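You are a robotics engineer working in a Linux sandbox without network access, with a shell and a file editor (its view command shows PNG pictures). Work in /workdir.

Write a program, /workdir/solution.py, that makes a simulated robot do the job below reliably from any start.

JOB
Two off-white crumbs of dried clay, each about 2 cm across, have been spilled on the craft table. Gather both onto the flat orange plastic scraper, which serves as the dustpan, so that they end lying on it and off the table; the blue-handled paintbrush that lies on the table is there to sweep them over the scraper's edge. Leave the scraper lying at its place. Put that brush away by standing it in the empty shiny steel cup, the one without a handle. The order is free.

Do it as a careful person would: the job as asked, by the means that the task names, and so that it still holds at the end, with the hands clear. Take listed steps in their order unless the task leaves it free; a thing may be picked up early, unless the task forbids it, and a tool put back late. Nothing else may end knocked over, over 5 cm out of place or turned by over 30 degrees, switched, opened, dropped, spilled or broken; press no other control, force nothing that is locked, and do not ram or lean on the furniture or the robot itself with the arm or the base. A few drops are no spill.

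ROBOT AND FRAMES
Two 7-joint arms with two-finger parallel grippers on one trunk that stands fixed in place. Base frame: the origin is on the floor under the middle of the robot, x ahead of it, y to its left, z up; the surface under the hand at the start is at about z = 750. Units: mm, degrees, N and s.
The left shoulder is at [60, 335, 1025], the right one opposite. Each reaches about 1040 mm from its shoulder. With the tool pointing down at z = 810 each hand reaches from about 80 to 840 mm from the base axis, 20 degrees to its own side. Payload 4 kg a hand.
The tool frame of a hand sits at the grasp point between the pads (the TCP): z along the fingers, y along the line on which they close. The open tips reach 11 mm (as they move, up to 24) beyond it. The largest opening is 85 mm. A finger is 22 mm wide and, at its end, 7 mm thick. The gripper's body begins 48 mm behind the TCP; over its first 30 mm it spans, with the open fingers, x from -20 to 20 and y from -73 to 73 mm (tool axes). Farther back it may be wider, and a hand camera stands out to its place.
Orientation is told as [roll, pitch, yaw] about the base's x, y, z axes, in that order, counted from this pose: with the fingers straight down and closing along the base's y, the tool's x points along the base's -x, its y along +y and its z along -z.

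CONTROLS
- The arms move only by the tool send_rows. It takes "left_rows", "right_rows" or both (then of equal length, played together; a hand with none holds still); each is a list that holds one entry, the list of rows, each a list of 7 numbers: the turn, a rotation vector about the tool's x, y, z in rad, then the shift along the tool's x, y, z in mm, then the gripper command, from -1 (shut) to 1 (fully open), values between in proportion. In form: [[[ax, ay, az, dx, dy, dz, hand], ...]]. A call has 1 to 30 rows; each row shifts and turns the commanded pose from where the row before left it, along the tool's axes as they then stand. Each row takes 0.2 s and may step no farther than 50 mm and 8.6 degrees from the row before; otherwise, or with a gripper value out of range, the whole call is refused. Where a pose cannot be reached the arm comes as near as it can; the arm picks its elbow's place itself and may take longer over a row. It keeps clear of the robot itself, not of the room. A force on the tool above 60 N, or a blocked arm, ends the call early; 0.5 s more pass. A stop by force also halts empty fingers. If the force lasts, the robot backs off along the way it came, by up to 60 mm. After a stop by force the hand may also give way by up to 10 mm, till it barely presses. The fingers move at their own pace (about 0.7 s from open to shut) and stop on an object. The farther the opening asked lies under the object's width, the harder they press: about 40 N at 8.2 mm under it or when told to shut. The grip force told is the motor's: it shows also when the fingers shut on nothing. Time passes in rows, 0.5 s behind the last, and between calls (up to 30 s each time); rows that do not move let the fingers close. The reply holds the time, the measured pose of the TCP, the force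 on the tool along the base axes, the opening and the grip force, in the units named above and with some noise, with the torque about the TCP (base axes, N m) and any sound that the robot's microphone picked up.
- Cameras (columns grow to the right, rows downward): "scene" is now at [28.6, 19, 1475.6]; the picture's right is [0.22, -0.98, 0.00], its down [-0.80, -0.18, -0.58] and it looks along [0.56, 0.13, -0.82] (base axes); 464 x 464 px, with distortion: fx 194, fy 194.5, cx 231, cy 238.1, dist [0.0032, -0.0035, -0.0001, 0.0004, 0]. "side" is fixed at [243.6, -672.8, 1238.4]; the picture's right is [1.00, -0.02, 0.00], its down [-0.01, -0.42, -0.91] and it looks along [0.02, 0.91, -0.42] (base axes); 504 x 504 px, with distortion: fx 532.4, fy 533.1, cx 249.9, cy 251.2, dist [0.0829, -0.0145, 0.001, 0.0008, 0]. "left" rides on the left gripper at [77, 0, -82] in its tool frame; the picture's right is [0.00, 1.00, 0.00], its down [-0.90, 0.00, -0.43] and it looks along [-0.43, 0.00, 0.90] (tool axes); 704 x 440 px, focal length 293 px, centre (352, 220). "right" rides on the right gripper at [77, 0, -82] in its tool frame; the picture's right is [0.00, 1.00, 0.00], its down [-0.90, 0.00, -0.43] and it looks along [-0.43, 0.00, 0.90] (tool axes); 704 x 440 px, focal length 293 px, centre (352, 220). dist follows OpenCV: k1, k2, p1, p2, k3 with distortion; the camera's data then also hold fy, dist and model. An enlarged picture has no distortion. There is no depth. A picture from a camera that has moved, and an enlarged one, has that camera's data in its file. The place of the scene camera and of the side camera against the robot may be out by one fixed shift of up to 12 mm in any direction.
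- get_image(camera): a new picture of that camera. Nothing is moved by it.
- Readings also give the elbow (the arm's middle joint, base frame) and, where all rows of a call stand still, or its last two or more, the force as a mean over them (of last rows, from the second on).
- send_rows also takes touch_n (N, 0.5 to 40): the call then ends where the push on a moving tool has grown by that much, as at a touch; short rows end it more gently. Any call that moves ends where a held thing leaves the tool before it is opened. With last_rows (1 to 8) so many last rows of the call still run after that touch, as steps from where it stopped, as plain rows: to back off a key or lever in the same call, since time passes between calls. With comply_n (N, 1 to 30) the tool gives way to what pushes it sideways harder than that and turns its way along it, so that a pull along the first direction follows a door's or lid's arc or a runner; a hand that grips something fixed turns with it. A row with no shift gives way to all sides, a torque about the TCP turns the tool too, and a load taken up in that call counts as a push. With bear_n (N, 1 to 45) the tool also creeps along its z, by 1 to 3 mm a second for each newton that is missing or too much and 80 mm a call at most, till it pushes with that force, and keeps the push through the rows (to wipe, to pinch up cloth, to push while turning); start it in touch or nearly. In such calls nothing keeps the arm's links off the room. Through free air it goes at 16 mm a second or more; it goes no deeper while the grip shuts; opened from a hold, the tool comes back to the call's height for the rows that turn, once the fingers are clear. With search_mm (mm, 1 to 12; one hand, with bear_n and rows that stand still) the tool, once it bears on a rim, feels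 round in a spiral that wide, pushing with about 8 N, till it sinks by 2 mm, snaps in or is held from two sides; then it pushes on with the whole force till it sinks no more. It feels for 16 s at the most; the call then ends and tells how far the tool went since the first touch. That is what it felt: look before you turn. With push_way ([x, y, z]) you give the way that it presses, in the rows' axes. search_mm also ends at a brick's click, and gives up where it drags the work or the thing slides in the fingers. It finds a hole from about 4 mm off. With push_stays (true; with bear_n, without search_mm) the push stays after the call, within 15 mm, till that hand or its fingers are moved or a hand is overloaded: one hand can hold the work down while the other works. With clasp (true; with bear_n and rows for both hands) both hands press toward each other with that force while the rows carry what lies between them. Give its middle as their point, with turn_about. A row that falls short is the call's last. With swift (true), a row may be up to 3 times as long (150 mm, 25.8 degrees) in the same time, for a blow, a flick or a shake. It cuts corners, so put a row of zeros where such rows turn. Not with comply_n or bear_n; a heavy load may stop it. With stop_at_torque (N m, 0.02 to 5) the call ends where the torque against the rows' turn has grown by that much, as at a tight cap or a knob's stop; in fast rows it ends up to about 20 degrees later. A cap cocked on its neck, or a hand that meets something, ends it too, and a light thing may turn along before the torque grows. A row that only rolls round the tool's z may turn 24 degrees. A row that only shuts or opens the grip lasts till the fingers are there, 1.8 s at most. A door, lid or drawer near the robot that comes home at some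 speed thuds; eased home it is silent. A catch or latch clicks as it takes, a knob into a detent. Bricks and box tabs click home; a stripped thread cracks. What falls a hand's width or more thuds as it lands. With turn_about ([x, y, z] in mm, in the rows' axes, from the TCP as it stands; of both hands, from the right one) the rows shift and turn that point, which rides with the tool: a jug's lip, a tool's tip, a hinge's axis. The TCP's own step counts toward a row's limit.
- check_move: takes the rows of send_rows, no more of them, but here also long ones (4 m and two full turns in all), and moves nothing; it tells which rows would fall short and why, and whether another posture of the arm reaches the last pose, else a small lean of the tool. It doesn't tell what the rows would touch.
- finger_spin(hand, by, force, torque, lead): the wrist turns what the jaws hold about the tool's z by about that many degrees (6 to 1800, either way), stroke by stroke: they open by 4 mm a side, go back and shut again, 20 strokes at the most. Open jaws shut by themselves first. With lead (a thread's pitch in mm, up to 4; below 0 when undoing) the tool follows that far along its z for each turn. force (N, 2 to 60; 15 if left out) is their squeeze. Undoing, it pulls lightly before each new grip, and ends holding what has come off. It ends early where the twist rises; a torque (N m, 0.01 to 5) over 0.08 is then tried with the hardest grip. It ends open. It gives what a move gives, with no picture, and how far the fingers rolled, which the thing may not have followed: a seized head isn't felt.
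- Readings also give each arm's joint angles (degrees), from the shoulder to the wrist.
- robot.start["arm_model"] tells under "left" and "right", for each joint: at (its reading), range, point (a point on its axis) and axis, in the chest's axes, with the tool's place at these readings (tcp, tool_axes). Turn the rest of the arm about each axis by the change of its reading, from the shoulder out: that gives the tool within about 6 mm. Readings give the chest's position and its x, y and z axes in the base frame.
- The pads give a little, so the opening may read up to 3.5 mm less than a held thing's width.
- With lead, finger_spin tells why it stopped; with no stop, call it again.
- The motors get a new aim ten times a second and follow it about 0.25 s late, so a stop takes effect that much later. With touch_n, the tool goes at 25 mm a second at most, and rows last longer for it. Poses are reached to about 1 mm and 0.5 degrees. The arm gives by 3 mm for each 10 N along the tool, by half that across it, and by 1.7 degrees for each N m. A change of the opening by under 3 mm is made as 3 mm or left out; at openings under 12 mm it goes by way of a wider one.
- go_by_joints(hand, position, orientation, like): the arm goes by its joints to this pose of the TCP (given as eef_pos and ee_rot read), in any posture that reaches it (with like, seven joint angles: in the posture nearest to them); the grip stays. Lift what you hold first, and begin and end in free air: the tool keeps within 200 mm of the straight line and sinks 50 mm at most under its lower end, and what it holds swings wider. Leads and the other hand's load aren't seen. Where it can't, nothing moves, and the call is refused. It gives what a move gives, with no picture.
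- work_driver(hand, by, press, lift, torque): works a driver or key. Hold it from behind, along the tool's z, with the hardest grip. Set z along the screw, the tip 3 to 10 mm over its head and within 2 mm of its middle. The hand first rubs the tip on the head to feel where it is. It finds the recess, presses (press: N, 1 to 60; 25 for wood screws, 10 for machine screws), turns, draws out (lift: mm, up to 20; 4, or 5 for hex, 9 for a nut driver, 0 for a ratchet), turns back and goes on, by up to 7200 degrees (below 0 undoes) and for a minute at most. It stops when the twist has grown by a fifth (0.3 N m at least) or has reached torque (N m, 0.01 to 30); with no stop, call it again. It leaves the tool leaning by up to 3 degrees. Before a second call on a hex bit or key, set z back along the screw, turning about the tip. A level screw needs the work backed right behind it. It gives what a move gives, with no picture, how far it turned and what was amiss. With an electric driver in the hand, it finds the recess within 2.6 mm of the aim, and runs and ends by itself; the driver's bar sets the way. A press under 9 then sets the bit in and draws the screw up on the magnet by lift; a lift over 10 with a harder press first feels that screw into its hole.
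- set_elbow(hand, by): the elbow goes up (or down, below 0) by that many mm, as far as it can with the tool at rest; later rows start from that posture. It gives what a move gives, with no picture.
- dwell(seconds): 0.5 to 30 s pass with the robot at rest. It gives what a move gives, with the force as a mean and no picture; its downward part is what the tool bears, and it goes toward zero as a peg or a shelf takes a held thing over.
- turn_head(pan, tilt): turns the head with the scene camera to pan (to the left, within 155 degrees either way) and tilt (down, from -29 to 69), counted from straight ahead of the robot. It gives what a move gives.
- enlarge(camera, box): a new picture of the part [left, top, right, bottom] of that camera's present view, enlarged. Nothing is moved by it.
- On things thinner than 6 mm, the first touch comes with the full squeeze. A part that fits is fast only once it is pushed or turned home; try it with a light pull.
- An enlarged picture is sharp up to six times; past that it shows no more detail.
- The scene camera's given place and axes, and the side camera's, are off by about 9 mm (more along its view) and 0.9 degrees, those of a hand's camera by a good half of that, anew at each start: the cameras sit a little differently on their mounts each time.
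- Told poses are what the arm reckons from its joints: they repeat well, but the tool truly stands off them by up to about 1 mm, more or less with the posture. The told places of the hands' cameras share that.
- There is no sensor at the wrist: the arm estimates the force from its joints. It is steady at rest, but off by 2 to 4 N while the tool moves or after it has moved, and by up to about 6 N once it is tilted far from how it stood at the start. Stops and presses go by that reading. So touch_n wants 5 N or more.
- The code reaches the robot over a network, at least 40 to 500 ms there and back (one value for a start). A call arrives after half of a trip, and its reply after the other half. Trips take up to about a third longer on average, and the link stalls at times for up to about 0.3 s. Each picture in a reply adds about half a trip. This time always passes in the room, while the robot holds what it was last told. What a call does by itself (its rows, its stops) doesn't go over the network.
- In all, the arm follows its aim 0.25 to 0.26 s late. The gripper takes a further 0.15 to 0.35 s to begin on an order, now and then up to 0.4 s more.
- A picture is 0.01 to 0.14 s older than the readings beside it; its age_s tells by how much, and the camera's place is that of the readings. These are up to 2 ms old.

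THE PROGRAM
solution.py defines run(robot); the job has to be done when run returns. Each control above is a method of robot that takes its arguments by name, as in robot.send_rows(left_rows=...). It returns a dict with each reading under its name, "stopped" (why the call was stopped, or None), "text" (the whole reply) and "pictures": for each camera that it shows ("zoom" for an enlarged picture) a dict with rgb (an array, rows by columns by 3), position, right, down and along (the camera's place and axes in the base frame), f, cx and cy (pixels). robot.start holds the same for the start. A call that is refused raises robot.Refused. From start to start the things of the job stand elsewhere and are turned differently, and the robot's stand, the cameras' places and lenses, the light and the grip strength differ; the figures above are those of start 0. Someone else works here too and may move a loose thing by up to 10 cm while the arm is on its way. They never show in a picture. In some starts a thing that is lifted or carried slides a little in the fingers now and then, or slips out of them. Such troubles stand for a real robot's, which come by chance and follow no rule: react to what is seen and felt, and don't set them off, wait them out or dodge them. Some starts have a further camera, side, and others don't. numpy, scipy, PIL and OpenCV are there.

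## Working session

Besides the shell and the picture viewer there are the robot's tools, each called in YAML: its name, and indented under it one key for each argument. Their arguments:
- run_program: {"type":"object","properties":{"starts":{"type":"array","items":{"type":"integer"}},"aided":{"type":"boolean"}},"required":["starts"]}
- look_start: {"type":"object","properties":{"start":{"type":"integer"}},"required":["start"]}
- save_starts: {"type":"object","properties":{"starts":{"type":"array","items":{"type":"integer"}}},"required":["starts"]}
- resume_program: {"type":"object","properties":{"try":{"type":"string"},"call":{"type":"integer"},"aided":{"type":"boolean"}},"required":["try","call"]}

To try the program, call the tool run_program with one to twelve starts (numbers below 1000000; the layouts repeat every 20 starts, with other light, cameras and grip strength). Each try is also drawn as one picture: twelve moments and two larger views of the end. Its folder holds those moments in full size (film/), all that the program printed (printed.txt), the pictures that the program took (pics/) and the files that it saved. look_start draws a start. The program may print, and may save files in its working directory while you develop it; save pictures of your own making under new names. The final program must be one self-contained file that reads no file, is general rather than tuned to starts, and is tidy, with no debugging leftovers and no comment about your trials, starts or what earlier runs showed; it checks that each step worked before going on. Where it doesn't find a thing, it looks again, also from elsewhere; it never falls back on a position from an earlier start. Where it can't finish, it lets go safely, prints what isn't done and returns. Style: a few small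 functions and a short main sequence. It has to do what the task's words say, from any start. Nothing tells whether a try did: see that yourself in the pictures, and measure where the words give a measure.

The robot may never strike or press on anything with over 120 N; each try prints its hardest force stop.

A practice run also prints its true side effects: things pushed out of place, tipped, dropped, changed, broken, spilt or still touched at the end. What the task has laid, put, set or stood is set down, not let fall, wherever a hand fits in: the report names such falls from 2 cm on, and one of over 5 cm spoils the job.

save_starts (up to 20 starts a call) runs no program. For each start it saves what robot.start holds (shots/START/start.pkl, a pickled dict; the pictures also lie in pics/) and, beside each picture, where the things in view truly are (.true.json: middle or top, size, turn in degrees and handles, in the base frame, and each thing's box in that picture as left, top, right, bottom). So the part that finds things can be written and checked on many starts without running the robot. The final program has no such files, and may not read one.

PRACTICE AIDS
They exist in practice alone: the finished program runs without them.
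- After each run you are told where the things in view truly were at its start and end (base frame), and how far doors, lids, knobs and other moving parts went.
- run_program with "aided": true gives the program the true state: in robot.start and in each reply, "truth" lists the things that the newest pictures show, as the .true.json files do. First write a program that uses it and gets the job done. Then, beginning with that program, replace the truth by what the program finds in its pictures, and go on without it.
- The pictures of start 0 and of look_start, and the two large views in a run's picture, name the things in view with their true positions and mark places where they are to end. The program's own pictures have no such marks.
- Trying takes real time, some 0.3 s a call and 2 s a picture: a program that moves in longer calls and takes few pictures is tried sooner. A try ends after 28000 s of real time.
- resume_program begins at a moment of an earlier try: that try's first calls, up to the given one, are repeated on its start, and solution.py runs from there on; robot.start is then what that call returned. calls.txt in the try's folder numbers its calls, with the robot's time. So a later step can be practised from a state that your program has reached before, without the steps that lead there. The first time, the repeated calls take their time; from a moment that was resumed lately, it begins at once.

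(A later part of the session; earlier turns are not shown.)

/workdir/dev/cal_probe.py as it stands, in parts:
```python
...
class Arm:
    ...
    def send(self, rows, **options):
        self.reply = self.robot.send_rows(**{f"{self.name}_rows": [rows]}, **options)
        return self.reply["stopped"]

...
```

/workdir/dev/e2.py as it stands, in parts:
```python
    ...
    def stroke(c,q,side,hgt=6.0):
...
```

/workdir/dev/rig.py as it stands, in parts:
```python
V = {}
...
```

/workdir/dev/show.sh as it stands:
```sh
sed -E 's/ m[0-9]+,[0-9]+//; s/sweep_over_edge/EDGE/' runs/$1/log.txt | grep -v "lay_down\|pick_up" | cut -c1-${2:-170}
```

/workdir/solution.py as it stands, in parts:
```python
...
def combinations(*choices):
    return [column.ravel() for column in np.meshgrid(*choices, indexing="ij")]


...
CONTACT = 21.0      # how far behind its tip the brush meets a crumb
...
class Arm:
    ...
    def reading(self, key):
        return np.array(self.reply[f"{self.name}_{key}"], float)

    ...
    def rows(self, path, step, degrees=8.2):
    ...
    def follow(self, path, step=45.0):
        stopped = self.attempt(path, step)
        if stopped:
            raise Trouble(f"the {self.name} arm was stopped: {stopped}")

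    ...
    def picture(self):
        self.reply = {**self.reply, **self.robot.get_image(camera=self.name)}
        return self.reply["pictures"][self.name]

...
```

View /workdir/runs/046_start31926/film.png

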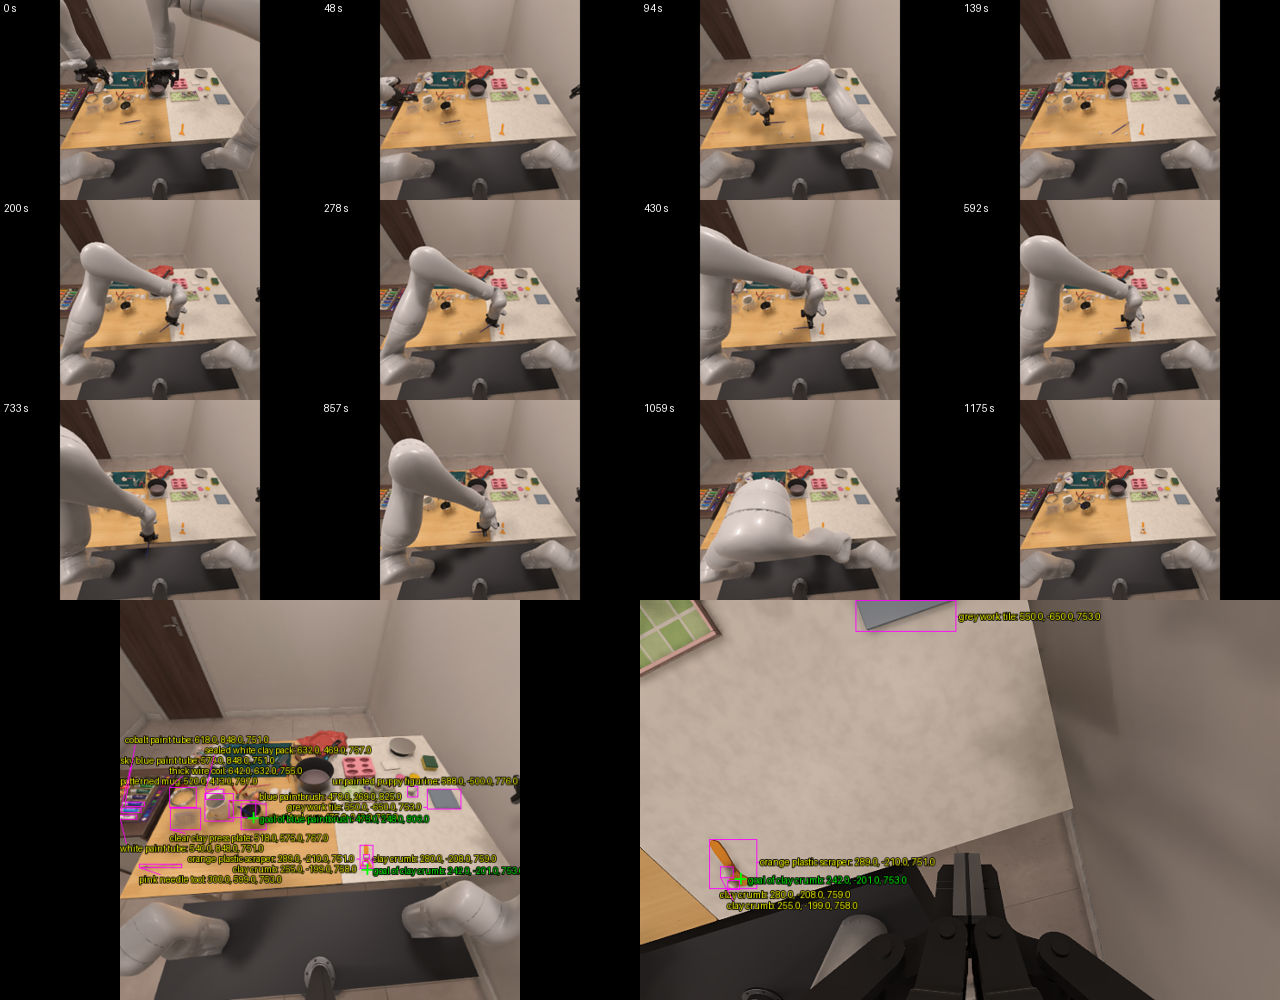

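```bash
cd /workdir && cat > dev/pm.py <<'EOF'
import sys, glob, json, cv2, numpy as np
run, a, b = sys.argv[1], int(sys.argv[2]), int(sys.argv[3])
fs = sorted(glob.glob(f'runs/{run}/pics/*.png'))
fs = [f for f in fs if a <= int(f.split('/')[-1][:3]) <= b][:30]
out=[]
for f in fs:
    im=cv2.imread(f); j=json.load(open(f[:-3]+'json'))
    im=cv2.resize(im[:360,130:574],None,fx=.58,fy=.58,interpolation=cv2.INTER_AREA)
    cv2.putText(im,'%s %d,%d,%d'%(f.split('/')[-1][:5],*j['position']),(3,12),0,.42,(255,0,0),1); out.append(im)
while len(out)%6: out.append(out[0]*0)
cv2.imwrite('dev/m1.png',np.vstack([np.hstack(out[i:i+6]) for i in range(0,len(out),6)]))
print(len(fs))
EOF
python - <<'EOF'
import glob, json, numpy as np
fs = sorted(glob.glob('/workdir/runs/046_start31926/pics/*.json'))
s=[]
for f in fs:
    j=json.load(open(f)); s.append('%s %d,%d,%d a%.2f'%(f.split('/')[-1][:5],*j['position'],j['along'][2]))
print('; '.join(s))
EOF
```

```text
000_l 367,311,1192 a-0.90; 000_r 297,-41,1224 a-0.90; 000_s 31,-6,1476 a-0.81; 000_s 542,741,1250 a-0.47; 005_r 430,-79,1133 a-1.00; 007_r 430,-239,1133 a-1.00; 010_r 431,-399,1133 a-1.00; 013_l 428,80,1132 a-1.00; 015_l 428,240,1131 a-1.00; 018_l 429,400,1131 a-1.00; 023_l 477,310,1039 a-0.98; 031_r 364,268,968 a-0.90; 034_r 364,265,912 a-0.90; 043_r 360,265,883 a-0.90; 046_r 412,252,1041 a-0.98; 059_r 413,250,1040 a-0.98; 063_r 358,281,969 a-0.90; 067_r 358,279,913 a-0.90; 075_r 357,280,883 a-0.90; 079_r 286,64,882 a-0.84; 085_r 297,-45,883 a-0.84; 101_l 346,-117,967 a-0.90; 104_l 347,-120,911 a-0.90; 113_l 346,-119,881 a-0.90; 116_l 205,-36,881 a-0.84; 122_l 167,-143,881 a-0.85; 125_l 137,-208,874 a-0.80; 130_l 137,-208,874 a-0.80; 142_l 138,-214,874 a-0.80; 155_l 346,-176,967 a-0.91; 158_l 345,-178,911 a-0.90; 166_l 346,-177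,882 a-0.90; 169_l 138,-207,875 a-0.80; 173_l 138,-207,875 a-0.80; 186_l 138,-207,875 a-0.80; 198_l 347,-178,967 a-0.90; 201_l 345,-179,911 a-0.90; 209_l 345,-179,882 a-0.90; 212_l 142,-212,875 a-0.80; 216_l 141,-212,875 a-0.80; 228_l 142,-213,875 a-0.80; 240_l 347,-176,967 a-0.90; 243_l 347,-177,911 a-0.90; 251_l 348,-176,882 a-0.90; 254_l 142,-210,874 a-0.80; 258_l 142,-210,874 a-0.80; 270_l 142,-209,874 a-0.80; 282_l 296,-160,966 a-0.90; 285_l 293,-161,911 a-0.90; 293_l 291,-162,881 a-0.90; 296_l 140,-214,875 a-0.80; 300_l 141,-214,875 a-0.80; 312_l 141,-214,875 a-0.80; 323_l 296,-160,967 a-0.91; 327_l 296,-160,911 a-0.90; 334_l 296,-160,882 a-0.90; 337_l 143,-212,875 a-0.80; 341_l 143,-212,875 a-0.80; 353_l 144,-212,875 a-0.80; 365_l 296,-160,967 a-0.90; 368_l 294,-160,912 a-0.90; 375_l 295,-160,882 a-0.90; 378_l 143,-210,875 a-0.80; 382_l 144,-210,875 a-0.80; 394_l 144,-209,874 a-0.80; 406_l 296,-160,967 a-0.90; 409_l 297,-161,911 a-0.90; 416_l 298,-160,883 a-0.90; 419_l 149,-229,875 a-0.80; 423_l 149,-229,875 a-0.80; 435_l 150,-231,874 a-0.80; 446_l 297,-160,967 a-0.90; 449_l 294,-159,911 a-0.90; 457_l 293,-158,882 a-0.90; 460_l 142,-213,875 a-0.80; 464_l 142,-213,875 a-0.80; 476_l 140,-217,874 a-0.80; 487_l 296,-160,967 a-0.90; 490_l 298,-160,911 a-0.90; 497_l 296,-160,882 a-0.90; 501_l 143,-212,875 a-0.80; 505_l 143,-212,875 a-0.80; 516_l 144,-212,874 a-0.80; 528_l 266,-130,967 a-0.90; 531_l 266,-130,911 a-0.90; 538_l 265,-129,882 a-0.90; 541_l 268,-137,882 a-0.84; 546_l 290,-148,882 a-0.84; 549_l 320,137,880 a-0.85; 555_l 300,46,881 a-0.84; 558_l 298,56,880 a-0.84; 563_l 297,-49,881 a-0.84; 566_l 298,-62,883 a-0.85; 571_l 270,-177,882 a-0.84; 574_l 250,-208,959 a-0.98; 577_l 135,-209,874 a-0.80; 581_l 135,-209,874 a-0.80; 593_l 134,-213,875 a-0.80; 604_l 266,-129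,967 a-0.91; 607_l 266,-130,911 a-0.90; 614_l 267,-130,882 a-0.90; 618_l 143,-207,875 a-0.80; 622_l 143,-207,875 a-0.80; 633_l 143,-206,875 a-0.80; 644_l 265,-129,967 a-0.91; 647_l 264,-129,911 a-0.90; 655_l 264,-130,882 a-0.90; 658_l 144,-210,875 a-0.80; 662_l 144,-209,875 a-0.80; 673_l 144,-209,874 a-0.80; 685_l 266,-131,967 a-0.90; 688_l 266,-130,910 a-0.90; 695_l 266,-131,882 a-0.90; 698_l 146,-213,875 a-0.80; 702_l 146,-213,875 a-0.80; 713_l 145,-214,875 a-0.80; 725_l 266,-130,967 a-0.90; 728_l 263,-131,911 a-0.90; 735_l 264,-130,882 a-0.90; 738_l 143,-216,875 a-0.80; 742_l 143,-216,875 a-0.80; 754_l 144,-215,875 a-0.80; 765_l 266,-129,967 a-0.91; 768_l 265,-129,911 a-0.91; 775_l 266,-129,882 a-0.90; 778_l 143,-222,875 a-0.80; 782_l 143,-222,874 a-0.80; 794_l 145,-222,874 a-0.80; 805_l 266,-130,966 a-0.90; 808_l 264,-131,911 a-0.90; 815_l 264,-131,882 a-0.90; 818_l 184,-242,881 a-0.85; 822_l 185,-242,881 a-0.85; 833_l 188,-242,881 a-0.85; 836_l 309,-207,959 a-0.98; 848_l 408,-236,966 a-0.90; 851_l 407,-237,911 a-0.90; 858_l 407,-236,882 a-0.90; 861_l 420,213,1038 a-0.98; 866_l 461,207,1079 a-0.72; 875_l 426,250,1118 a-0.98
```

```bash
cd /workdir && cat > dev/pm2.py <<'EOF'
import sys, glob, json, cv2, numpy as np
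run = sys.argv[1]; ns=[int(x) for x in sys.argv[2:]]
out=[]
for n in ns:
    f=glob.glob(f'runs/{run}/pics/{n:03d}_*.png')[0]
    im=cv2.imread(f); j=json.load(open(f[:-3]+'json'))
    im=cv2.resize(im[60:300,230:490],None,fx=1.0,fy=1.0)
    cv2.putText(im,'%s'%(f.split('/')[-1][:5]),(3,12),0,.45,(255,0,0),1); out.append(im)
while len(out)%6: out.append(out[0]*0)
cv2.imwrite('dev/m1.png',np.vstack([np.hstack(out[i:i+6]) for i in range(0,len(out),6)]))
EOF
python dev/pm2.py 046_start31926 130 142 173 186 216 228 258 270 300 312 341 353 382 394 423 435 464 476 505 516 581 593 622 633 662 673 702 713 742 754
```

```text
(no output)
```

View /workdir/dev/m1.png

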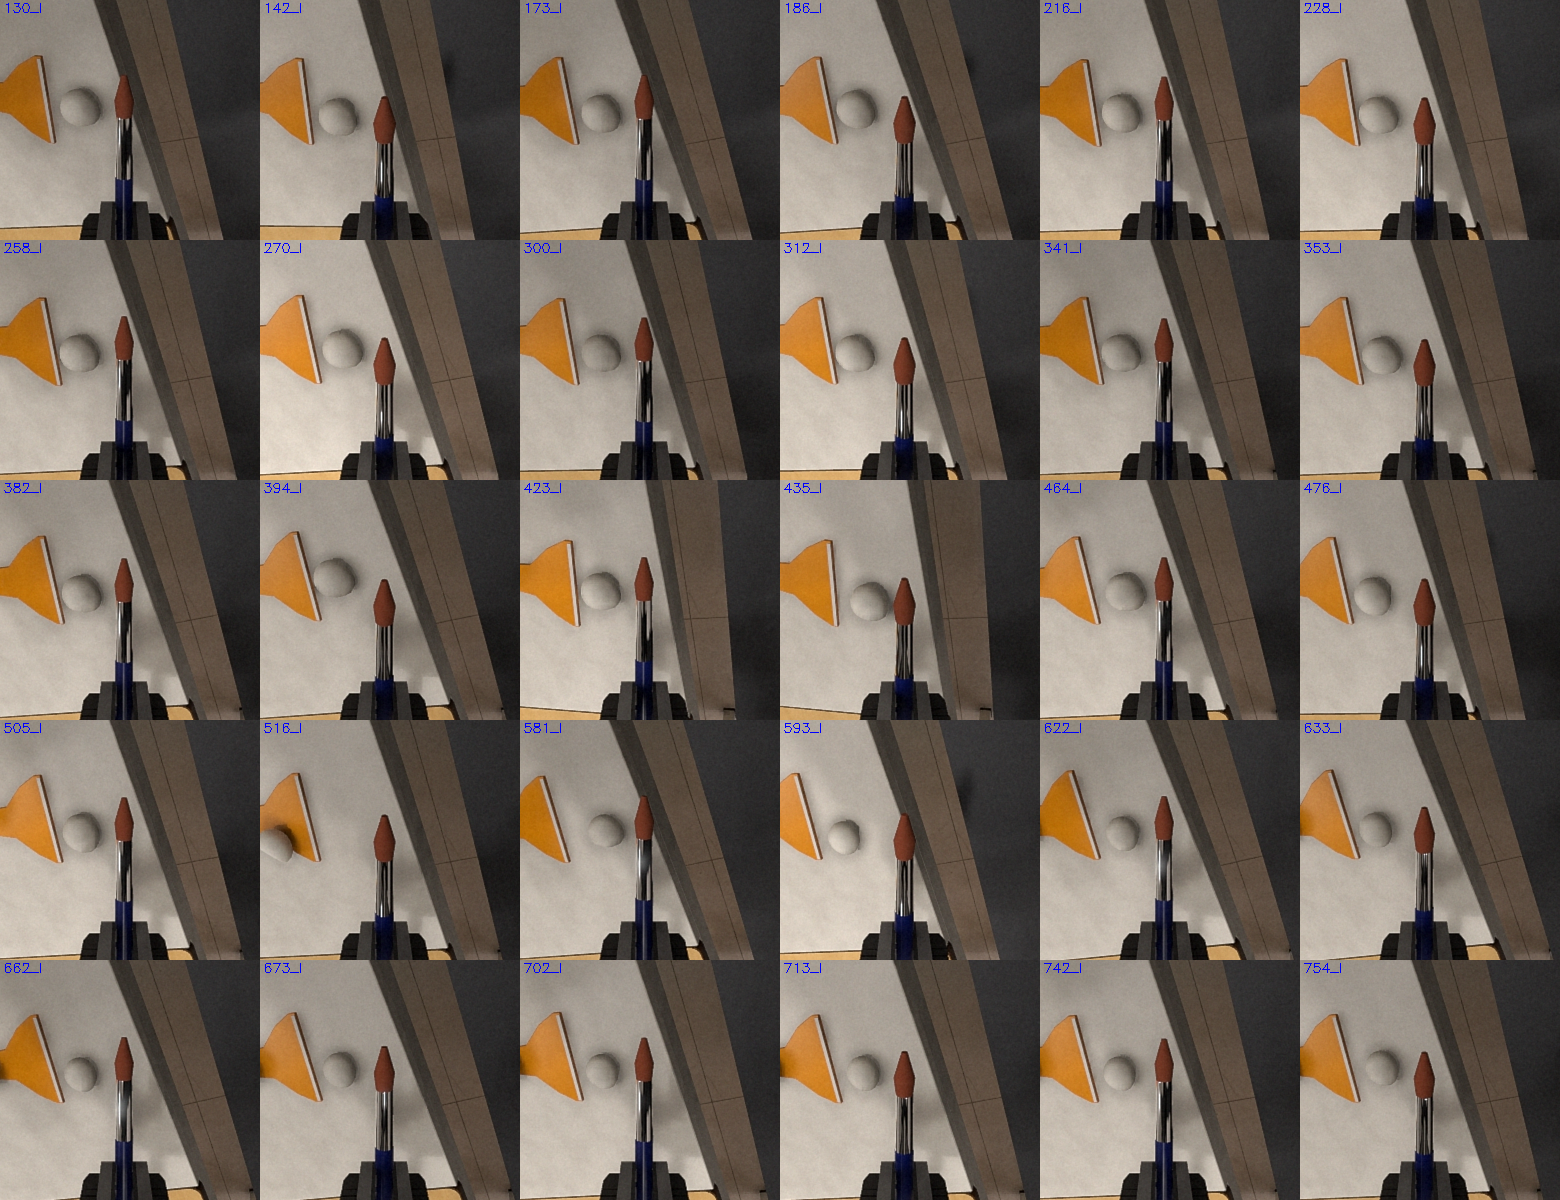

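```bash
cd /workdir && cat dev/rig.sh; cat dev/rig.py; cat dev/variants.py; echo ---; for d in runs/029_* runs/030_*; do [ -f $d/res.txt ] && { echo $d; head -c 900 $d/res.txt; break; }; done
```

```text
cd /workdir; cat dev/[a-d]_*.py dev/z_debug.py dev/rig.py dev/variants.py > solution.py; python -m py_compile solution.py


V = {}
_jaws = Arm.jaws
def _jaws2(self, width):
    if width == 0 and _S['ctx'] and _S['ctx'][-1] == 'pick_up': width = V.get('grip', 0)
    return _jaws(self, width)
Arm.jaws = _jaws2
def _roll2(self, stroke, crumb):
    _S['rolled'] = True
    depth, side = self.scene.scraper.local(crumb); depth = min(depth, 0.0); start = self.scene.scraper.at(depth, side)
    goal, _ = self.scene.entry_goals(start)
    first, last, axes = self.scene.stroke_poses(start, goal, stroke.hold)
    forward = way(bearing(last - first)); at_edge = first + forward * (LEAD + AT_EDGE - depth)
    pts = [at_edge + on * forward + (h - 7.5) * UP for on, h in V['ramp']]
    pts[-1] = pts[-1] + V['lag'] * np.tan(np.radians(abs(stroke.hold[1]))) * forward
    points = [at_height(first, pts[0][2])] + pts; arm = stroke.arm
    back = points[-1] + 5 * way(bearing(points[0] - points[-1]))
    down, along, away = ([(point, axes) for point in part] for part in (
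        [hovering(points[0], axes), points[0]], points[1:], [back, hovering(back, axes), hovering(first, axes)]))
    arm.follow(down, 12.0); f0 = arm.reading('force')
    arm.follow(along, V['step']); _S['F'] = np.linalg.norm(arm.reading('force') - f0)
    arm.follow(away, 15.0)
    return goal
Job.roll_over_edge = _roll2

def run(robot):
    global ENTRY_ROLLS
    robot = _Spy(robot)
    job = Job(robot); job.survey(); T = _S['truth']
    seed = int(abs(robot.start['left_eef_pos'][1]) * 10 + robot.start['pictures']['scene']['rgb'].sum() % 1000); rng = np.random.default_rng(seed)
    res = open('res.txt', 'w'); names = ['clay crumb20', 'clay crumb17']; far = np.array([0.0, 2000, 757])
    sc = job.scene; L, R = min([job.arms, job.arms[::-1]], key=lambda p: sc.plan_entry(*p, far).cost)
    def sync():
        s = T['orange plastic scraper']; job.scene.scraper = Pose(np.array(s['centre']) - 48.5 * way(s['yaw']), s['yaw'])
        job.scene.crumbs = [at_height(np.array(T[n]['centre']), 757.0) for n in names]
    def carry(k, goal, flip):
        sc = job.scene; sync(); c = sc.crumbs[k]
        hs = np.arange(0.0, 360, 15); A = attitude(hs, -32.0 if flip else 0.0); B = attitude(hs + (0 if flip else rng.uniform(-50, 50)), 66.0 if flip else 0.0)
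        pa = at_height(c, 751.0 + 1.2 * (T[names[k]]['centre'][2] > 757.5)) - np.einsum('nij,nj->ni', A, fingertip(A))
        pa = at_height(at_height(c, 757.0) - 17 * A[:, :, 2], pa[:, 2]); pb = at_height(goal, 769.0) - 17 * B[:, :, 2] if flip else at_height(goal, 774.8) + 0 * pa
        cost = sum(sc.move_cost(R, p, p, X, HAND_BALLS, []) + R.strain(p + 90 * UP, X) for p, X in ((pa, A), (pb, B))) + np.abs(R.twist(pa, A))
        i = cost.argmin(); A, B, pa, pb = A[i], B[i], pa[i], pb[i]
        R.jaws(40); job.travel(R, pa + 60 * UP, A); R.picture(); sync(); pa = pa + sc.crumbs[k] - c
        R.attempt([(pa + 25 * UP, A), (pa, A)], 15.0); R.jaws(13 - 2 * k)
        R.attempt([(pa + 70 * UP, A), (pb + 70 * UP, B)], 40.0) or R.attempt([(pb, B)], 20.0)
        R.jaws(40)
        R.attempt([(pb + 70 * UP, B)] + [(at_height(goal, 860.0), attitude(hs[i], 0.0))] * flip, 40.0); R.picture(); sync()
    xs, ys = combinations(np.arange(sc.table.front + 90, 560, 20.0), np.arange(-300.0, 200, 20)); G = np.column_stack([xs, ys, 757 + 0 * xs]); home = []
    for k in (0, 1):
        room = np.min([sc.table.room(G) - 70, gap(G, sc.cup) - 130, gap(G, sc.scraper.at(20)) - 70] + [gap(G, h) - 20 for h in home], axis=0)
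        home.append(G[np.argmin(gap(G, sc.scraper.at(-20)) + 0.5 * gap(G, np.array([430.0, 120 * R.side, 0])) + 10 * np.maximum(70 - room, 0))])
    order = [(v, r) for v in VARIANTS for r in ROLLS] * 4; n = len(order) // 4
    order = [order[j * n + i] for j in range(4) for i in rng.permutation(n)]
    k = int(rng.integers(2)); held = None; t0 = 0
    for name, roll in order:
        if _S['t'] > TIME: break
        V.clear(); V.update(BASE, **VARIANTS[name]); k = 1 - k
        try:
            sc = job.scene
            if held != V['grip']: job.marks = None
            for _ in range(4):
                if job.has_brush(L): break
            held = V['grip']; gf = L.reading('finger_force')
            job.park(L); sync(); sc = job.scene
            j = 1 - k
            if gap(sc.crumbs[j], sc.scraper.at(10)) < 80: carry(j, home[j], T[names[j]]['tilt'] > 12)
            for _ in range(2):
                if T[names[k]]['tilt'] > 12: carry(k, home[k], True)
            carry(k, sc.scraper.at(-22, rng.uniform(-3, 3)), False); job.park(R)
            d0, s0 = sc.scraper.local(sc.crumbs[k]); before = sc.scraper; t0 = T[names[k]]['tilt']
            _S['rolled'] = False
            for _ in range(3):
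                for r in (roll, 18.0, 35.0, 0.0):
                    ENTRY_ROLLS = r, -r
                    entry = sc.plan_entry(L, R, sc.crumbs[1 - k], sc.crumbs[k])
                    if entry.cost < 600: break
                if entry.cost > 600: break
                job.sweep_over_edge(entry)
                if _S['rolled']: break
            if not _S['rolled']: print(name, k, 'NOENTRY %.0f %.0f' % (d0, s0), file=res, flush=True); continue
            side, r = entry.stroke.hold[:2]
            b = T['blue paintbrush']; sync()
            d, s = sc.scraper.local(sc.crumbs[k]); c = T[names[k]]
            print(name, k, L.name[0], 'r%d' % (r * side), 't0=%d' % t0, 'from %.0f %.0f' % (d0, s0 * side), 'land %.0f %.0f' % (d, s * side), 'z %d t %d' % (c['centre'][2] - 750, c['tilt']),
                  'btilt %.0f' % b['tilt'], 'F %.0f' % _S['F'], 'S %.0f %.0f' % (gap(before.point, sc.scraper.point), wrap(sc.scraper.heading - before.heading)), 'g %.0f' % gf, 'seat', job.marks is not None, file=res, flush=True)
        except Exception as e:
            print(name, k, 'ERR', _S['rolled'] if 'rolled' in _S else '', repr(e)[:100], file=res, flush=True)
            try:
                job.lift_hands(); R.jaws(85); job.survey()
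            except Exception: 
                import traceback; _log(traceback.format_exc())
                if _S.get('bad'): break
                _S['bad'] = 1
TIME = 1750
ROLLS = 0.0, 18.0, 35.0
BASE = dict(ramp=[(4, 4.5), (28, 7)], lag=15.0, grip=0, step=12.5)
VARIANTS = {'flat': {}, 'light': dict(grip=5.5), 'mid': dict(ramp=[(4, 6.5), (28, 8.5)]), 'midlight': dict(ramp=[(4, 6.5), (28, 8.5)], grip=5.5)}
---
runs/029_start0
flat 0 NOENTRY -24 3
mid 1 NOENTRY -25 1
midlight 0 r r0 t0=0 from -24 2 land 16 -3 z 9 t 144 btilt 19 F 1 S 3 -2 g 30 seat False
flat 1 ERR True Trouble('the left arm was stopped: stopped in row 4 (left hand): the held thing left the tool; the c
flat 0 ERR True Trouble('the left arm was stopped: stopped in row 4 (left hand): the held thing left the tool; the c
midlight 1 ERR True Trouble('the left arm was stopped: it fell short')
light 0 ERR True Trouble('the left arm was stopped: it fell short')
mid 1 ERR True Trouble('the left arm was stopped: it fell short')
```

```bash
cd /workdir && sed -n 756,785p solution.py; python - <<'EOF'
import glob,re
# edge-stroke statistics from debug logs of unaided runs with the present ramp
tot=0;rows=[]
for f in sorted(glob.glob('/workdir/runs/03[123]_*/log.txt')+glob.glob('/workdir/runs/043_*/log.txt')):
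    L=[l for l in open(f) if 'sweep_over_edge' in l]
    rolls=[re.search(r' r(-?\d+)',l).group(1) for l in L]
    rows.append((f.split('/')[-2],len(L),rolls))
for r in rows:
    if r[1]>2: print(r)
print(len(rows), sum(r[1] for r in rows))
EOF
```

```text
        if self.is_aboard(crumb):
            return self.plan_nudge(arms, holder, crumb, other)
        pairs = sorted((arms, arms[::-1]), key=lambda pair: pair[0] is not holder)
        entries = [self.plan_entry(*pair, other) for pair in pairs]
        least = min(entry.cost for entry in entries)
        if least > dearest:
            return None
        for pair in pairs:
            entry = self.plan_entry(*pair, other, crumb)
            if entry.cost < least + SWAP_COST / 2:
                return entry
        return self.plan_way(holder, crumb, entries, other)

    def plan_parting(self, arms, holder, crumb, other):
        """A stroke that takes a crumb away from the other one and from the scraper, if it crowds them."""
        def room(places):
            return np.minimum(gap(places, other), -scraper_margin(self.scraper, places))

        lengths, headings = combinations([30.0, 50.0, 75.0], np.arange(0.0, 360, 15))
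        goals = at_height(crumb, TABLE) + lengths[:, None] * way(headings)
        base = lengths + self.drag_cost(crumb, goals) + squeeze(room(goals) - room(crumb) - 12, 25.0)
        base[~self.is_free(goals) | (room(crumb) > 45)] = np.inf
        return self.single_stroke(arms, holder, crumb, other, goals, base)

    def plan_room(self, arms, holder, crumb, other, dearest=ROOMY):
        """The shortest slide of the scraper after which a crumb can be swept with some room to spare."""
        turns = sorted(np.arange(-150.0, 181, 30), key=abs)
        for length, turned in zip(*combinations([40.0, 70.0, 110.0, 150.0], turns)):
            shift = length * way(self.scraper.heading + turned)
            after = Scene(self.table, self.cup, self.scraper, self.brush, [crumb, other])
('031_start264', 3, ['0', '0', '0'])
('031_start267', 11, ['-35', '-35', '-35', '-35', '-35', '-35', '-35', '-18', '-35', '-35', '-35'])
('031_start272', 4, ['-18', '-18', '-18', '-18'])
('031_start275', 5, ['-35', '-35', '-35', '-35', '-35'])
('032_start301', 4, ['-35', '0', '-35', '0'])
('032_start302', 3, ['-18', '-18', '-18'])
('032_start311', 4, ['-18', '0', '0', '-18'])
('033_start312', 3, ['-18', '-18', '-18'])
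('033_start315', 4, ['-35', '-35', '-35', '-35'])
('033_start327', 4, ['-35', '-35', '-35', '-35'])
('033_start335', 3, ['-35', '-35', '-35'])
('033_start337', 3, ['-35', '-18', '-18'])
('043_start442', 4, ['-18', '-18', '-18', '-18'])
('043_start447', 3, ['-35', '-35', '-35'])
('043_start451', 3, ['-18', '0', '-18'])
('043_start455', 3, ['-35', '-35', '-35'])
48 128
```

```bash
cd /workdir && for d in runs/029_* runs/030_*; do [ -f $d/res.txt ] && echo "$d $(grep -E '^(mid|flat) ' $d/res.txt | grep -o ' g [0-9]*' | sort | uniq -c | tr -s ' ' | tr '\n' ';')"; done; grep -h '^mid ' runs/030_*/res.txt | grep -v 'ERR\|NOENT' | head -14; sh dev/show.sh 031_start267 120 | grep -A1 EDGE | head -30; grep -n '0.0, 18.0, 35.0' dev/c_plan.py
```

```text
runs/029_start0 
runs/029_start13  1 g 31; 2 g 32;
runs/030_start10  2 g 26; 4 g 27;
runs/030_start12  1 g 28; 6 g 29;
runs/030_start13  3 g 32;
runs/030_start14 
runs/030_start18  2 g 40; 5 g 41;
runs/030_start19 
runs/030_start29  6 g 25;
runs/030_start3 
runs/030_start33  7 g 20;
runs/030_start5  1 g 28;
runs/030_start8  8 g 26;
runs/030_start9  1 g 24; 1 g 30; 6 g 31;
mid 0 l r0 t0=0 from -25 -4 land -20 -2 z 7 t 0 btilt 17 F 1 S 1 0 g 26 seat False
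mid 0 l r-35 t0=0 from -25 1 land 19 1 z 9 t 153 btilt 54 F 2 S 0 0 g 26 seat False
mid 0 l r-18 t0=0 from -25 1 land 16 6 z 9 t 144 btilt 104 F 4 S 0 0 g 27 seat False
mid 0 l r-18 t0=0 from -23 -2 land 14 2 z 9 t 153 btilt 21 F 4 S 1 0 g 28 seat False
mid 0 l r-18 t0=153 from -25 0 land 24 3 z 9 t 0 btilt 20 F 4 S 1 0 g 29 seat True
mid 1 l r-35 t0=1 from -25 1 land 13 5 z 8 t 163 btilt 36 F 3 S 0 0 g 29 seat False
mid 0 r r-18 t0=0 from -26 -0 land 17 -4 z 9 t 144 btilt 19 F 3 S 0 0 g 32 seat False
mid 1 r r0 t0=1 from -21 -3 land 17 -2 z 8 t 153 btilt 20 F 1 S 1 0 g 32 seat False
mid 1 r r0 t0=1 from -26 3 land 16 4 z 8 t 153 btilt 19 F 4 S 1 -1 g 41 seat False
mid 1 r r-35 t0=1 from -25 8 land 15 11 z 8 t 144 btilt 33 F 1 S 0 0 g 40 seat False
mid 1 r r-35 t0=1 from -22 3 land 12 -3 z 8 t 144 btilt 53 F 2 S 0 0 g 41 seat False
mid 1 r r0 t0=144 from -23 1 land 21 3 z 8 t 1 btilt 41 F 2 S 0 0 g 25 seat True
mid 1 r r-18 t0=1 from -23 0 land 19 2 z 8 t 144 btilt 19 F 2 S 0 0 g 25 seat False
mid 1 r r-18 t0=1 from -21 2 land 7 1 z 9 t 127 btilt 29 F 1 S 0 0 g 25 seat False
105 #55 EDGE c137 l 576,-165>585,-217 s1 r-35  (-42,7) (-295,-174)
119 #65    VARIANT e
133 #73 EDGE c130 l 578,-154>584,-213 s1 r-35  (8,32) (-296,-173)
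174 #104 sweep r 614,-197>629,-171 s-1 r30 tip  (-14,49) (-295,-176)
--
268 #162 EDGE c142 l 574,-176>585,-212 s1 r-35  (29,24) (-296,-173)
280 #170 sweep l 347,53>460,0 s1 r0  (29,24) (-220,-78)
--
326 #204 EDGE c140 l 572,-171>583,-213 s1 r-35  (29,24) (-22,-2)
369 #236    VARIANT e
386 #244 EDGE c144 l 573,-175>584,-213 s1 r-35  (33,24) (8,-5)
412 #268 sweep l 609,-219>631,-241 s1 r-30  (28,24) (3,-5)
--
440 #288 EDGE c128 l 575,-176>585,-215 s1 r-35  (33,24) (-23,1)
456 #299    VARIANT e
473 #307 EDGE c137 l 575,-169>583,-208 s1 r-35  (30,24) (16,-0)
507 #336 sweep l 583,-210>585,-218 s1 r-30  (32,24) (22,-1)
--
701 #487 EDGE c195 l 547,-203>555,-237 s1 r-18  (14,0) (37,-2)
722 #502 shift_scraper c25 r [26.3 20.3]  (14,0) (37,-2)
--
854 #591 EDGE c181 l 575,-189>585,-221 s1 r-35  (39,2) (25,-18)
883 #615 sweep l 568,-230>568,-288 s1 r-30 tip  (39,2) (31,-20)
--
919 #645 EDGE c133 l 580,-180>585,-220 s1 r-35  (42,3) (-15,-3)
932 #655    VARIANT e
943 #663 EDGE c144 l 574,-187>585,-218 s1 r-35  (42,3) (22,-3)
955 #671 sweep l 593,-242>590,-242 s1 r30  (43,-2) (22,-2)
224:        sides, rolls, contacts, depths = combinations([1, -1], [0.0, 18.0, 35.0], [CONTACT], [-22.0, -15.0])
```

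```bash
cd /workdir
cat > dev/rig.sh <<'EOF'
cd /workdir; cat dev/[a-d]_*.py dev/z_debug.py dev/rig.py dev/variants.py | sed 's/combinations(\[1, -1\], \[0.0, 18.0, 35.0\], \[CONTACT\]/combinations([1, -1], ENTRY_ROLLS, [V.get("contact", CONTACT)]/' > solution.py; python -m py_compile solution.py
EOF
python - <<'EOF'
import re
p='/workdir/dev/rig.py'; s=open(p).read()
s=s.replace("ENTRY_ROLLS = r, -r","ENTRY_ROLLS = [r]")
s=s.replace("V = {}\n","V = {}; ENTRY_ROLLS = [0.0, 18.0, 35.0]\n",1)
s=s.replace("seed = int(abs(robot.start['left_eef_pos'][1]) * 10 + robot.start['pictures']['scene']['rgb'].sum() % 1000); rng = np.random.default_rng(seed)","rng = np.random.default_rng(int.from_bytes(__import__('os').urandom(4), 'little'))")
# note the true height of the brush's contact point before the stroke
s=s.replace("arm.follow(down, 12.0); f0 = arm.reading('force')","arm.follow(down, 12.0); f0 = arm.reading('force'); arm.picture(); b = _S['truth']['blue paintbrush']; _S['h'] = (b['centre'][2] - 750 - (87.5 - stroke.hold[2]) * np.sin(np.radians(b['tilt'])), b['centre'][2] - 750, b['tilt'])")
s=s.replace("'g %.0f' % gf,","'g %.0f' % gf, 'h %.1f %.1f %.1f' % _S['h'],")
open(p,'w').write(s)
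open('/workdir/dev/variants.py','w').write('''TIME = 1500
ROLLS = 0.0, 18.0
BASE = dict(ramp=[(4, 6.5), (28, 8.5)], lag=15.0, grip=0, step=12.5, contact=21.0)
VARIANTS = {'base': {}, 'low': dict(ramp=[(4, 4.5), (28, 7)]), 'near': dict(contact=30.0), 'fast': dict(step=28.0), 'level': dict(ramp=[(4, 5.5), (28, 5.5)])}
''')
EOF
sh dev/rig.sh; grep -n 'ENTRY_ROLLS' solution.py | cut -c1-160; python - <<'EOF'
import json
t=json.load(open('/workdir/shots/6/pics/000_scene.true.json')) if __import__('os').path.exists('/workdir/shots/6/pics/000_scene.true.json') else None
print([x for x in (t or []) if 'blue paint' in str(x)][:1] if isinstance(t,list) else str(t)[:600])
EOF
```

```text
656:        sides, rolls, contacts, depths = combinations([1, -1], ENTRY_ROLLS, [V.get("contact", CONTACT)], [-22.0, -15.0])
1654:V = {}; ENTRY_ROLLS = [0.0, 18.0, 35.0]
1679:    global ENTRY_ROLLS
1726:                    ENTRY_ROLLS = [r]
{'time_s': 0.0, 'things': [{'name': 'blue paintbrush', 'centre': [366.0, 219.0, 754.0], 'size': [175.0, 9.0, 8.0], 'yaw': 97.0, 'tilt': 1, 'foot_top_z': [749.0, 759.0], 'box': [155, 241, 197, 247]}, {'name': 'clay crumb', 'centre': [238.0, 39.0, 757.0], 'size': [20.0, 19.0, 14.0], 'yaw': 176.0, 'tilt': 0, 'foot_top_z': [750.0, 764.0]}, {'name': 'orange plastic scraper', 'centre': [278.0, -201.0, 751.0], 'size': [97.0, 48.0, 2.0], 'yaw': -18.0, 'tilt': 0, 'foot_top_z': [750.0, 752.0], 'box': [270, 248, 283, 271]}, {'name': 'clay crumb', 'centre': [268.0, 128.0, 756.0], 'size': [17.0, 17.0, 12.0
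```

```bash
cd /workdir && python - <<'EOF'
p='/workdir/dev/rig.py'; s=open(p).read()
s=s.replace("(b['centre'][2] - 750 - (87.5 - stroke.hold[2]) * np.sin(np.radians(b['tilt'])), b['centre'][2] - 750, b['tilt'])","(b['foot_top_z'][0] - 750, b['centre'][2] - 750, b['tilt'])").replace("'h %.1f %.1f %.1f'","'h %.0f %.0f %.0f'")
open(p,'w').write(s)
EOF
sh dev/rig.sh
```

```text
(no output)
```

run_program:
  starts: [31926,31926,442,33]
  aided: true

```text
start 31926: the program ran to its end; ended at 572 s after 269 calls; force stops 0; side effects: crumb on the floor; blue brush is still touched; picture: runs/047_start31926/film.png
truly, at the start (base frame, mm): blue paintbrush middle [366.0, 219.0, 754.0], turned 97.0 degrees; clay crumb middle [238.0, 38.0, 757.0], turned 176.0 degrees; orange plastic scraper middle [278.0, -201.0, 751.0], turned -18.0 degrees; clay crumb middle [268.0, 128.0, 756.0], turned 148.0 degrees; steel tool cup middle [475.0, 248.0, 795.0], turned 131.0 degrees; patterned mug middle [520.0, 413.0, 797.0], turned 150.0 degrees; peach clay ball middle [612.0, 260.0, 765.0]; yellow clay punch middle [623.0, 328.0, 763.0], turned 90.0 degrees; red clay punch middle [628.0, 316.0, 763.0], turned 90.0 degrees; small clear box middle [625.0, 322.0, 759.0], turned 125.0 degrees; small wire coil middle [614.0, 258.0, 755.0], turned 90.0 degrees; long-nose pliers handle middle [674.0, 343.0, 755.0], turned to -0.0 degrees (shut 0.0, open 14.0); long-nose pliers middle [658.0, 380.0, 755.0], turned 2.0 degrees; white clay disc middle [648.0, 183.0, 754.0]; sealed white clay pack middle [632.0, 469.0, 757.0]; short pink modelling tool middle [694.0, 262.0, 754.0], turned 96.0 degrees
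truly, at the end (base frame, mm): blue paintbrush middle [332.0, 470.0, 996.0], turned 0.0 degrees; clay crumb middle [260.0, -209.0, 758.0], turned -99.0 degrees; orange plastic scraper middle [284.0, -200.0, 751.0], turned -20.0 degrees; clay crumb middle [732.0, -95.0, 7.0], turned 39.0 degrees; steel tool cup middle [475.0, 248.0, 795.0], turned 131.0 degrees; pink needle tool middle [300.0, 599.0, 753.0], turned 90.0 degrees; patterned mug middle [520.0, 413.0, 797.0], turned 150.0 degrees; clear clay press plate middle [518.0, 575.0, 767.0], turned 98.0 degrees; unpainted puppy figurine middle [588.0, -500.0, 776.0], turned 100.0 degrees; grey work tile middle [550.0, -650.0, 753.0], turned 85.0 degrees; clay flower pot middle [625.0, -390.0, 775.0], turned 90.0 degrees; sealed white clay pack middle [632.0, 469.0, 757.0]; clay pebble pot middle [619.0, -334.0, 775.0], turned 130.0 degrees; yellow clay punch middle [623.0, 328.0, 763.0], turned 90.0 degrees; small clear box middle [625.0, 322.0, 759.0], turned 125.0 degrees; red clay punch middle [628.0, 316.0, 763.0], turned 90.0 degrees
truly, parts that move: long-nose pliers handle turns from 0 (shut) to 14 (open) degrees: -0 at the start, -0 to -0 on the way, -0 at the end

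start 442: the program ran to its end; ended at 1551 s after 891 calls; force stops 0; side effects: scraper was pushed out of place; blue brush is still touched; picture: runs/047_start442/film.png
truly, at the start (base frame, mm): blue paintbrush middle [576.0, 43.0, 754.0], turned 101.0 degrees; clay crumb middle [309.0, 91.0, 757.0], turned 108.0 degrees; orange plastic scraper middle [380.0, -281.0, 751.0], turned -41.0 degrees; clay crumb middle [351.0, 143.0, 756.0], turned -150.0 degrees; steel tool cup middle [505.0, 199.0, 795.0], turned -3.0 degrees; patterned mug middle [570.0, 463.0, 797.0], turned 150.0 degrees; peach clay ball middle [662.0, 310.0, 765.0]; small wire coil middle [664.0, 308.0, 755.0], turned 90.0 degrees; red clay punch middle [678.0, 366.0, 763.0], turned 90.0 degrees; yellow clay punch middle [673.0, 378.0, 763.0], turned 90.0 degrees; small clear box middle [675.0, 372.0, 759.0], turned 125.0 degrees; crumpled tissue middle [682.0, 176.0, 760.0]; white clay disc middle [698.0, 233.0, 754.0]; clay berry pot middle [663.0, -228.0, 775.0], turned 170.0 degrees; checked drying tray middle [660.0, -240.0, 754.0], turned 90.0 degrees; clay pebble pot middle [669.0, -284.0, 775.0], turned 130.0 degrees
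truly, at the end (base frame, mm): blue paintbrush middle [311.0, -295.0, 790.0], turned 54.0 degrees; clay crumb middle [405.0, -300.0, 759.0], turned -71.0 degrees; orange plastic scraper middle [424.0, -314.0, 751.0], turned -33.0 degrees; clay crumb middle [320.0, -122.0, 756.0], turned -157.0 degrees; steel tool cup middle [505.0, 199.0, 795.0], turned -3.0 degrees; checked drying tray middle [660.0, -240.0, 754.0], turned 90.0 degrees; clay berry pot middle [663.0, -228.0, 775.0], turned 170.0 degrees; clay pebble pot middle [669.0, -284.0, 775.0], turned 130.0 degrees; clay flower pot middle [675.0, -340.0, 775.0], turned 90.0 degrees; unpainted puppy figurine middle [638.0, -450.0, 776.0], turned 100.0 degrees; grey work tile middle [600.0, -600.0, 753.0], turned 85.0 degrees
truly, parts that move: long-nose pliers handle turns from 0 (shut) to 14 (open) degrees: -0 at the start, -0 to -0 on the way, -0 at the end

start 33: the program ran to its end; ended at 1540 s after 968 calls; force stops 0; side effects: scraper was pushed out of place; blue brush is still touched; picture: runs/047_start33/film.png
truly, at the start (base frame, mm): blue paintbrush middle [520.0, 33.0, 754.0], turned 6.0 degrees; clay crumb middle [360.0, 139.0, 757.0], turned -133.0 degrees; orange plastic scraper middle [356.0, -123.0, 751.0], turned 114.0 degrees; clay crumb middle [440.0, -156.0, 756.0], turned 87.0 degrees; steel tool cup middle [546.0, 253.0, 795.0], turned -54.0 degrees; patterned mug middle [620.0, 413.0, 797.0], turned 150.0 degrees; peach clay ball middle [712.0, 260.0, 765.0]; yellow clay punch middle [723.0, 328.0, 763.0], turned 90.0 degrees; red clay punch middle [728.0, 316.0, 763.0], turned 90.0 degrees; small wire coil middle [714.0, 258.0, 755.0],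 turned 90.0 degrees; small clear box middle [725.0, 322.0, 759.0], turned 125.0 degrees; pink needle tool middle [400.0, 599.0, 753.0], turned 90.0 degrees
truly, at the end (base frame, mm): blue paintbrush middle [237.0, -184.0, 789.0], turned -21.0 degrees; clay crumb middle [315.0, -137.0, 759.0], turned 131.0 degrees; orange plastic scraper middle [332.0, -117.0, 751.0], turned 61.0 degrees; clay crumb middle [76.0, -153.0, 52.0], turned -38.0 degrees; steel tool cup middle [546.0, 253.0, 795.0], turned -54.0 degrees; pink needle tool middle [400.0, 599.0, 753.0], turned 90.0 degrees; clear clay press plate middle [618.0, 575.0, 767.0], turned 98.0 degrees; patterned mug middle [620.0, 413.0, 797.0], turned 150.0 degrees
truly, parts that move: long-nose pliers handle turns from 0 (shut) to 14 (open) degrees: -0 at the start, -0 to -0 on the way, -0 at the end
```

```bash
cd /workdir && cp dev/final_044.py solution.py; for s in 31926 442 33; do echo == $s; cut -c1-150 runs/047_start$s/res.txt; done
```

```text
== 31926
near 0 ERR  Trouble('the right arm was stopped: it fell short')
base 1 NOENTRY 448 241
near 0 NOENTRY -8 -28
base 1 ERR False OutOfReach('the right arm cannot get to a pose')
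level 0 ERR True Trouble('the left arm was stopped: it fell short')
== 442
fast 0 l r0 t0=0 from -25 2 land 15 -4 z 9 t 153 btilt 18 F 2 S 1 0 g 25 h 0 14 7 seat False
low 1 l r0 t0=1 from -25 -1 land 15 -7 z 8 t 153 btilt 45 F 2 S 7 4 g 25 h -2 15 36 seat False
base 0 l r-18 t0=0 from -25 2 land 20 -1 z 9 t 145 btilt 51 F 3 S 0 0 g 24 h -1 15 54 seat False
near 1 l r-18 t0=1 from -25 1 land -8 -2 z 6 t 1 btilt 90 F 2 S 2 1 g 25 h 2 16 90 seat False
fast 0 l r-18 t0=144 from -24 2 land 20 3 z 9 t 153 btilt 51 F 2 S 1 1 g 25 h -1 14 53 seat False
level 1 l r0 t0=1 from -25 -3 land 17 -2 z 8 t 144 btilt 88 F 2 S 3 0 g 25 h -1 14 72 seat False
low 0 l r-18 t0=0 from -24 3 land 16 -3 z 9 t 153 btilt 47 F 1 S 1 0 g 25 h -3 14 52 seat False
near 1 l r0 t0=144 from -27 1 land 19 8 z 8 t 1 btilt 73 F 2 S 1 0 g 24 h -1 15 73 seat True
base 0 l r0 t0=153 from -23 -4 land 25 0 z 9 t 0 btilt 74 F 3 S 1 0 g 25 h 1 17 74 seat True
level 1 l r-18 t0=1 from -26 2 land 14 5 z 8 t 153 btilt 96 F 2 S 0 0 g 24 h 0 14 92 seat False
level 0 l r-18 t0=0 from -24 3 land 16 7 z 9 t 144 btilt 83 F 2 S 1 0 g 24 h -1 14 87 seat False
low 1 l r-18 t0=153 from -22 -2 land 26 15 z 7 t 21 btilt 90 F 3 S 1 0 g 25 h -1 13 90 seat True
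near 0 l r-18 t0=144 from -27 4 land 25 1 z 9 t 0 btilt 54 F 1 S 1 0 g 25 h 0 15 54 seat True
== 33
fast 1 r r0 t0=1 from -23 2 land 12 4 z 8 t 144 btilt 18 F 1 S 1 0 g 20 h 0 15 8 seat False
low 0 r r-18 t0=0 from -27 -2 land 14 7 z 9 t 144 btilt 28 F 2 S 1 0 g 20 h -2 14 23 seat False
base 1 r r-18 t0=1 from -26 4 land 13 -3 z 8 t 144 btilt 32 F 1 S 1 0 g 19 h 0 15 28 seat False
base 0 r r0 t0=0 from -25 -4 land 48 -20 z 7 t 0 btilt 87 F 3 S 1 0 g 20 h -2 14 75 seat False
low 1 r r0 t0=1 from -21 -3 land 12 7 z 8 t 144 btilt 86 F 5 S 2 -1 g 20 h -3 13 69 seat False
fast 0 r r-18 t0=0 from -22 -3 land 13 -2 z 9 t 144 btilt 42 F 1 S 0 0 g 20 h -1 15 55 seat False
level 1 r r-18 t0=144 from -22 0 land 23 -4 z 8 t 1 btilt 34 F 2 S 0 0 g 20 h -2 14 28 seat False
level 0 r r0 t0=144 from -26 -4 land 13 6 z 11 t 87 btilt 44 F 2 S 1 0 g 20 h -3 14 42 seat True
near 1 r r0 t0=1 from -22 1 land 2 -0 z 10 t 92 btilt 53 F 2 S 0 0 g 20 h -2 13 45 seat False
near 0 ERR True Trouble('the left arm was stopped: it fell short')
base 1 r r-18 t0=144 from -23 3 land 22 0 z 8 t 144 btilt 69 F 2 S 1 0 g 20 h 1 17 69 seat True
level 0 NOENTRY -25 6
low 1 ERR True Trouble('a crumb or the scraper is not where it was')
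low 0 r r0 t0=0 from -24 0 land 23 -5 z 9 t 128 btilt 91 F 1 S 3 -2 g 20 h -1 13 98 seat False
```

```bash
cd /workdir
awk '{print $1, $2, $4}' runs/046_start31926/calls.txt | sed -n '108,135p' | tr '\n' ';'; echo
python - <<'EOF'
L=[l.split() for l in open('/workdir/runs/046_start31926/calls.txt')]
n=[l[3] for l in L]
# pin: get_image, send, send, send(press), check_move
print([i+4 for i in range(len(n)-8) if n[i]=='get_image' and n[i+1:i+4]==['send_rows']*3 and n[i+4]=='check_move' and n[i+5:i+8]==['send_rows']*3])
EOF
```

```text
108 183.2 send_rows;109 184.9 send_rows;110 185.2 check_move;111 186.7 send_rows;112 188.5 send_rows;113 190.7 send_rows;114 191.8 send_rows;115 193.6 send_rows;116 196.6 go_by_joints;117 196.9 get_image;118 197.7 check_move;119 200.0 send_rows;120 201.6 send_rows;121 204.2 send_rows;122 205.1 send_rows;123 206.5 send_rows;124 207.9 send_rows;125 209.8 send_rows;126 210.1 check_move;127 211.2 send_rows;128 211.5 get_image;129 211.9 check_move;130 213.1 send_rows;131 213.3 get_image;132 215.3 send_rows;133 217.0 send_rows;134 219.7 send_rows;135 220.6 send_rows;
[109, 148, 187, 226, 265, 304, 343, 382, 421, 460, 534, 573, 612, 651, 690, 729, 768]
```

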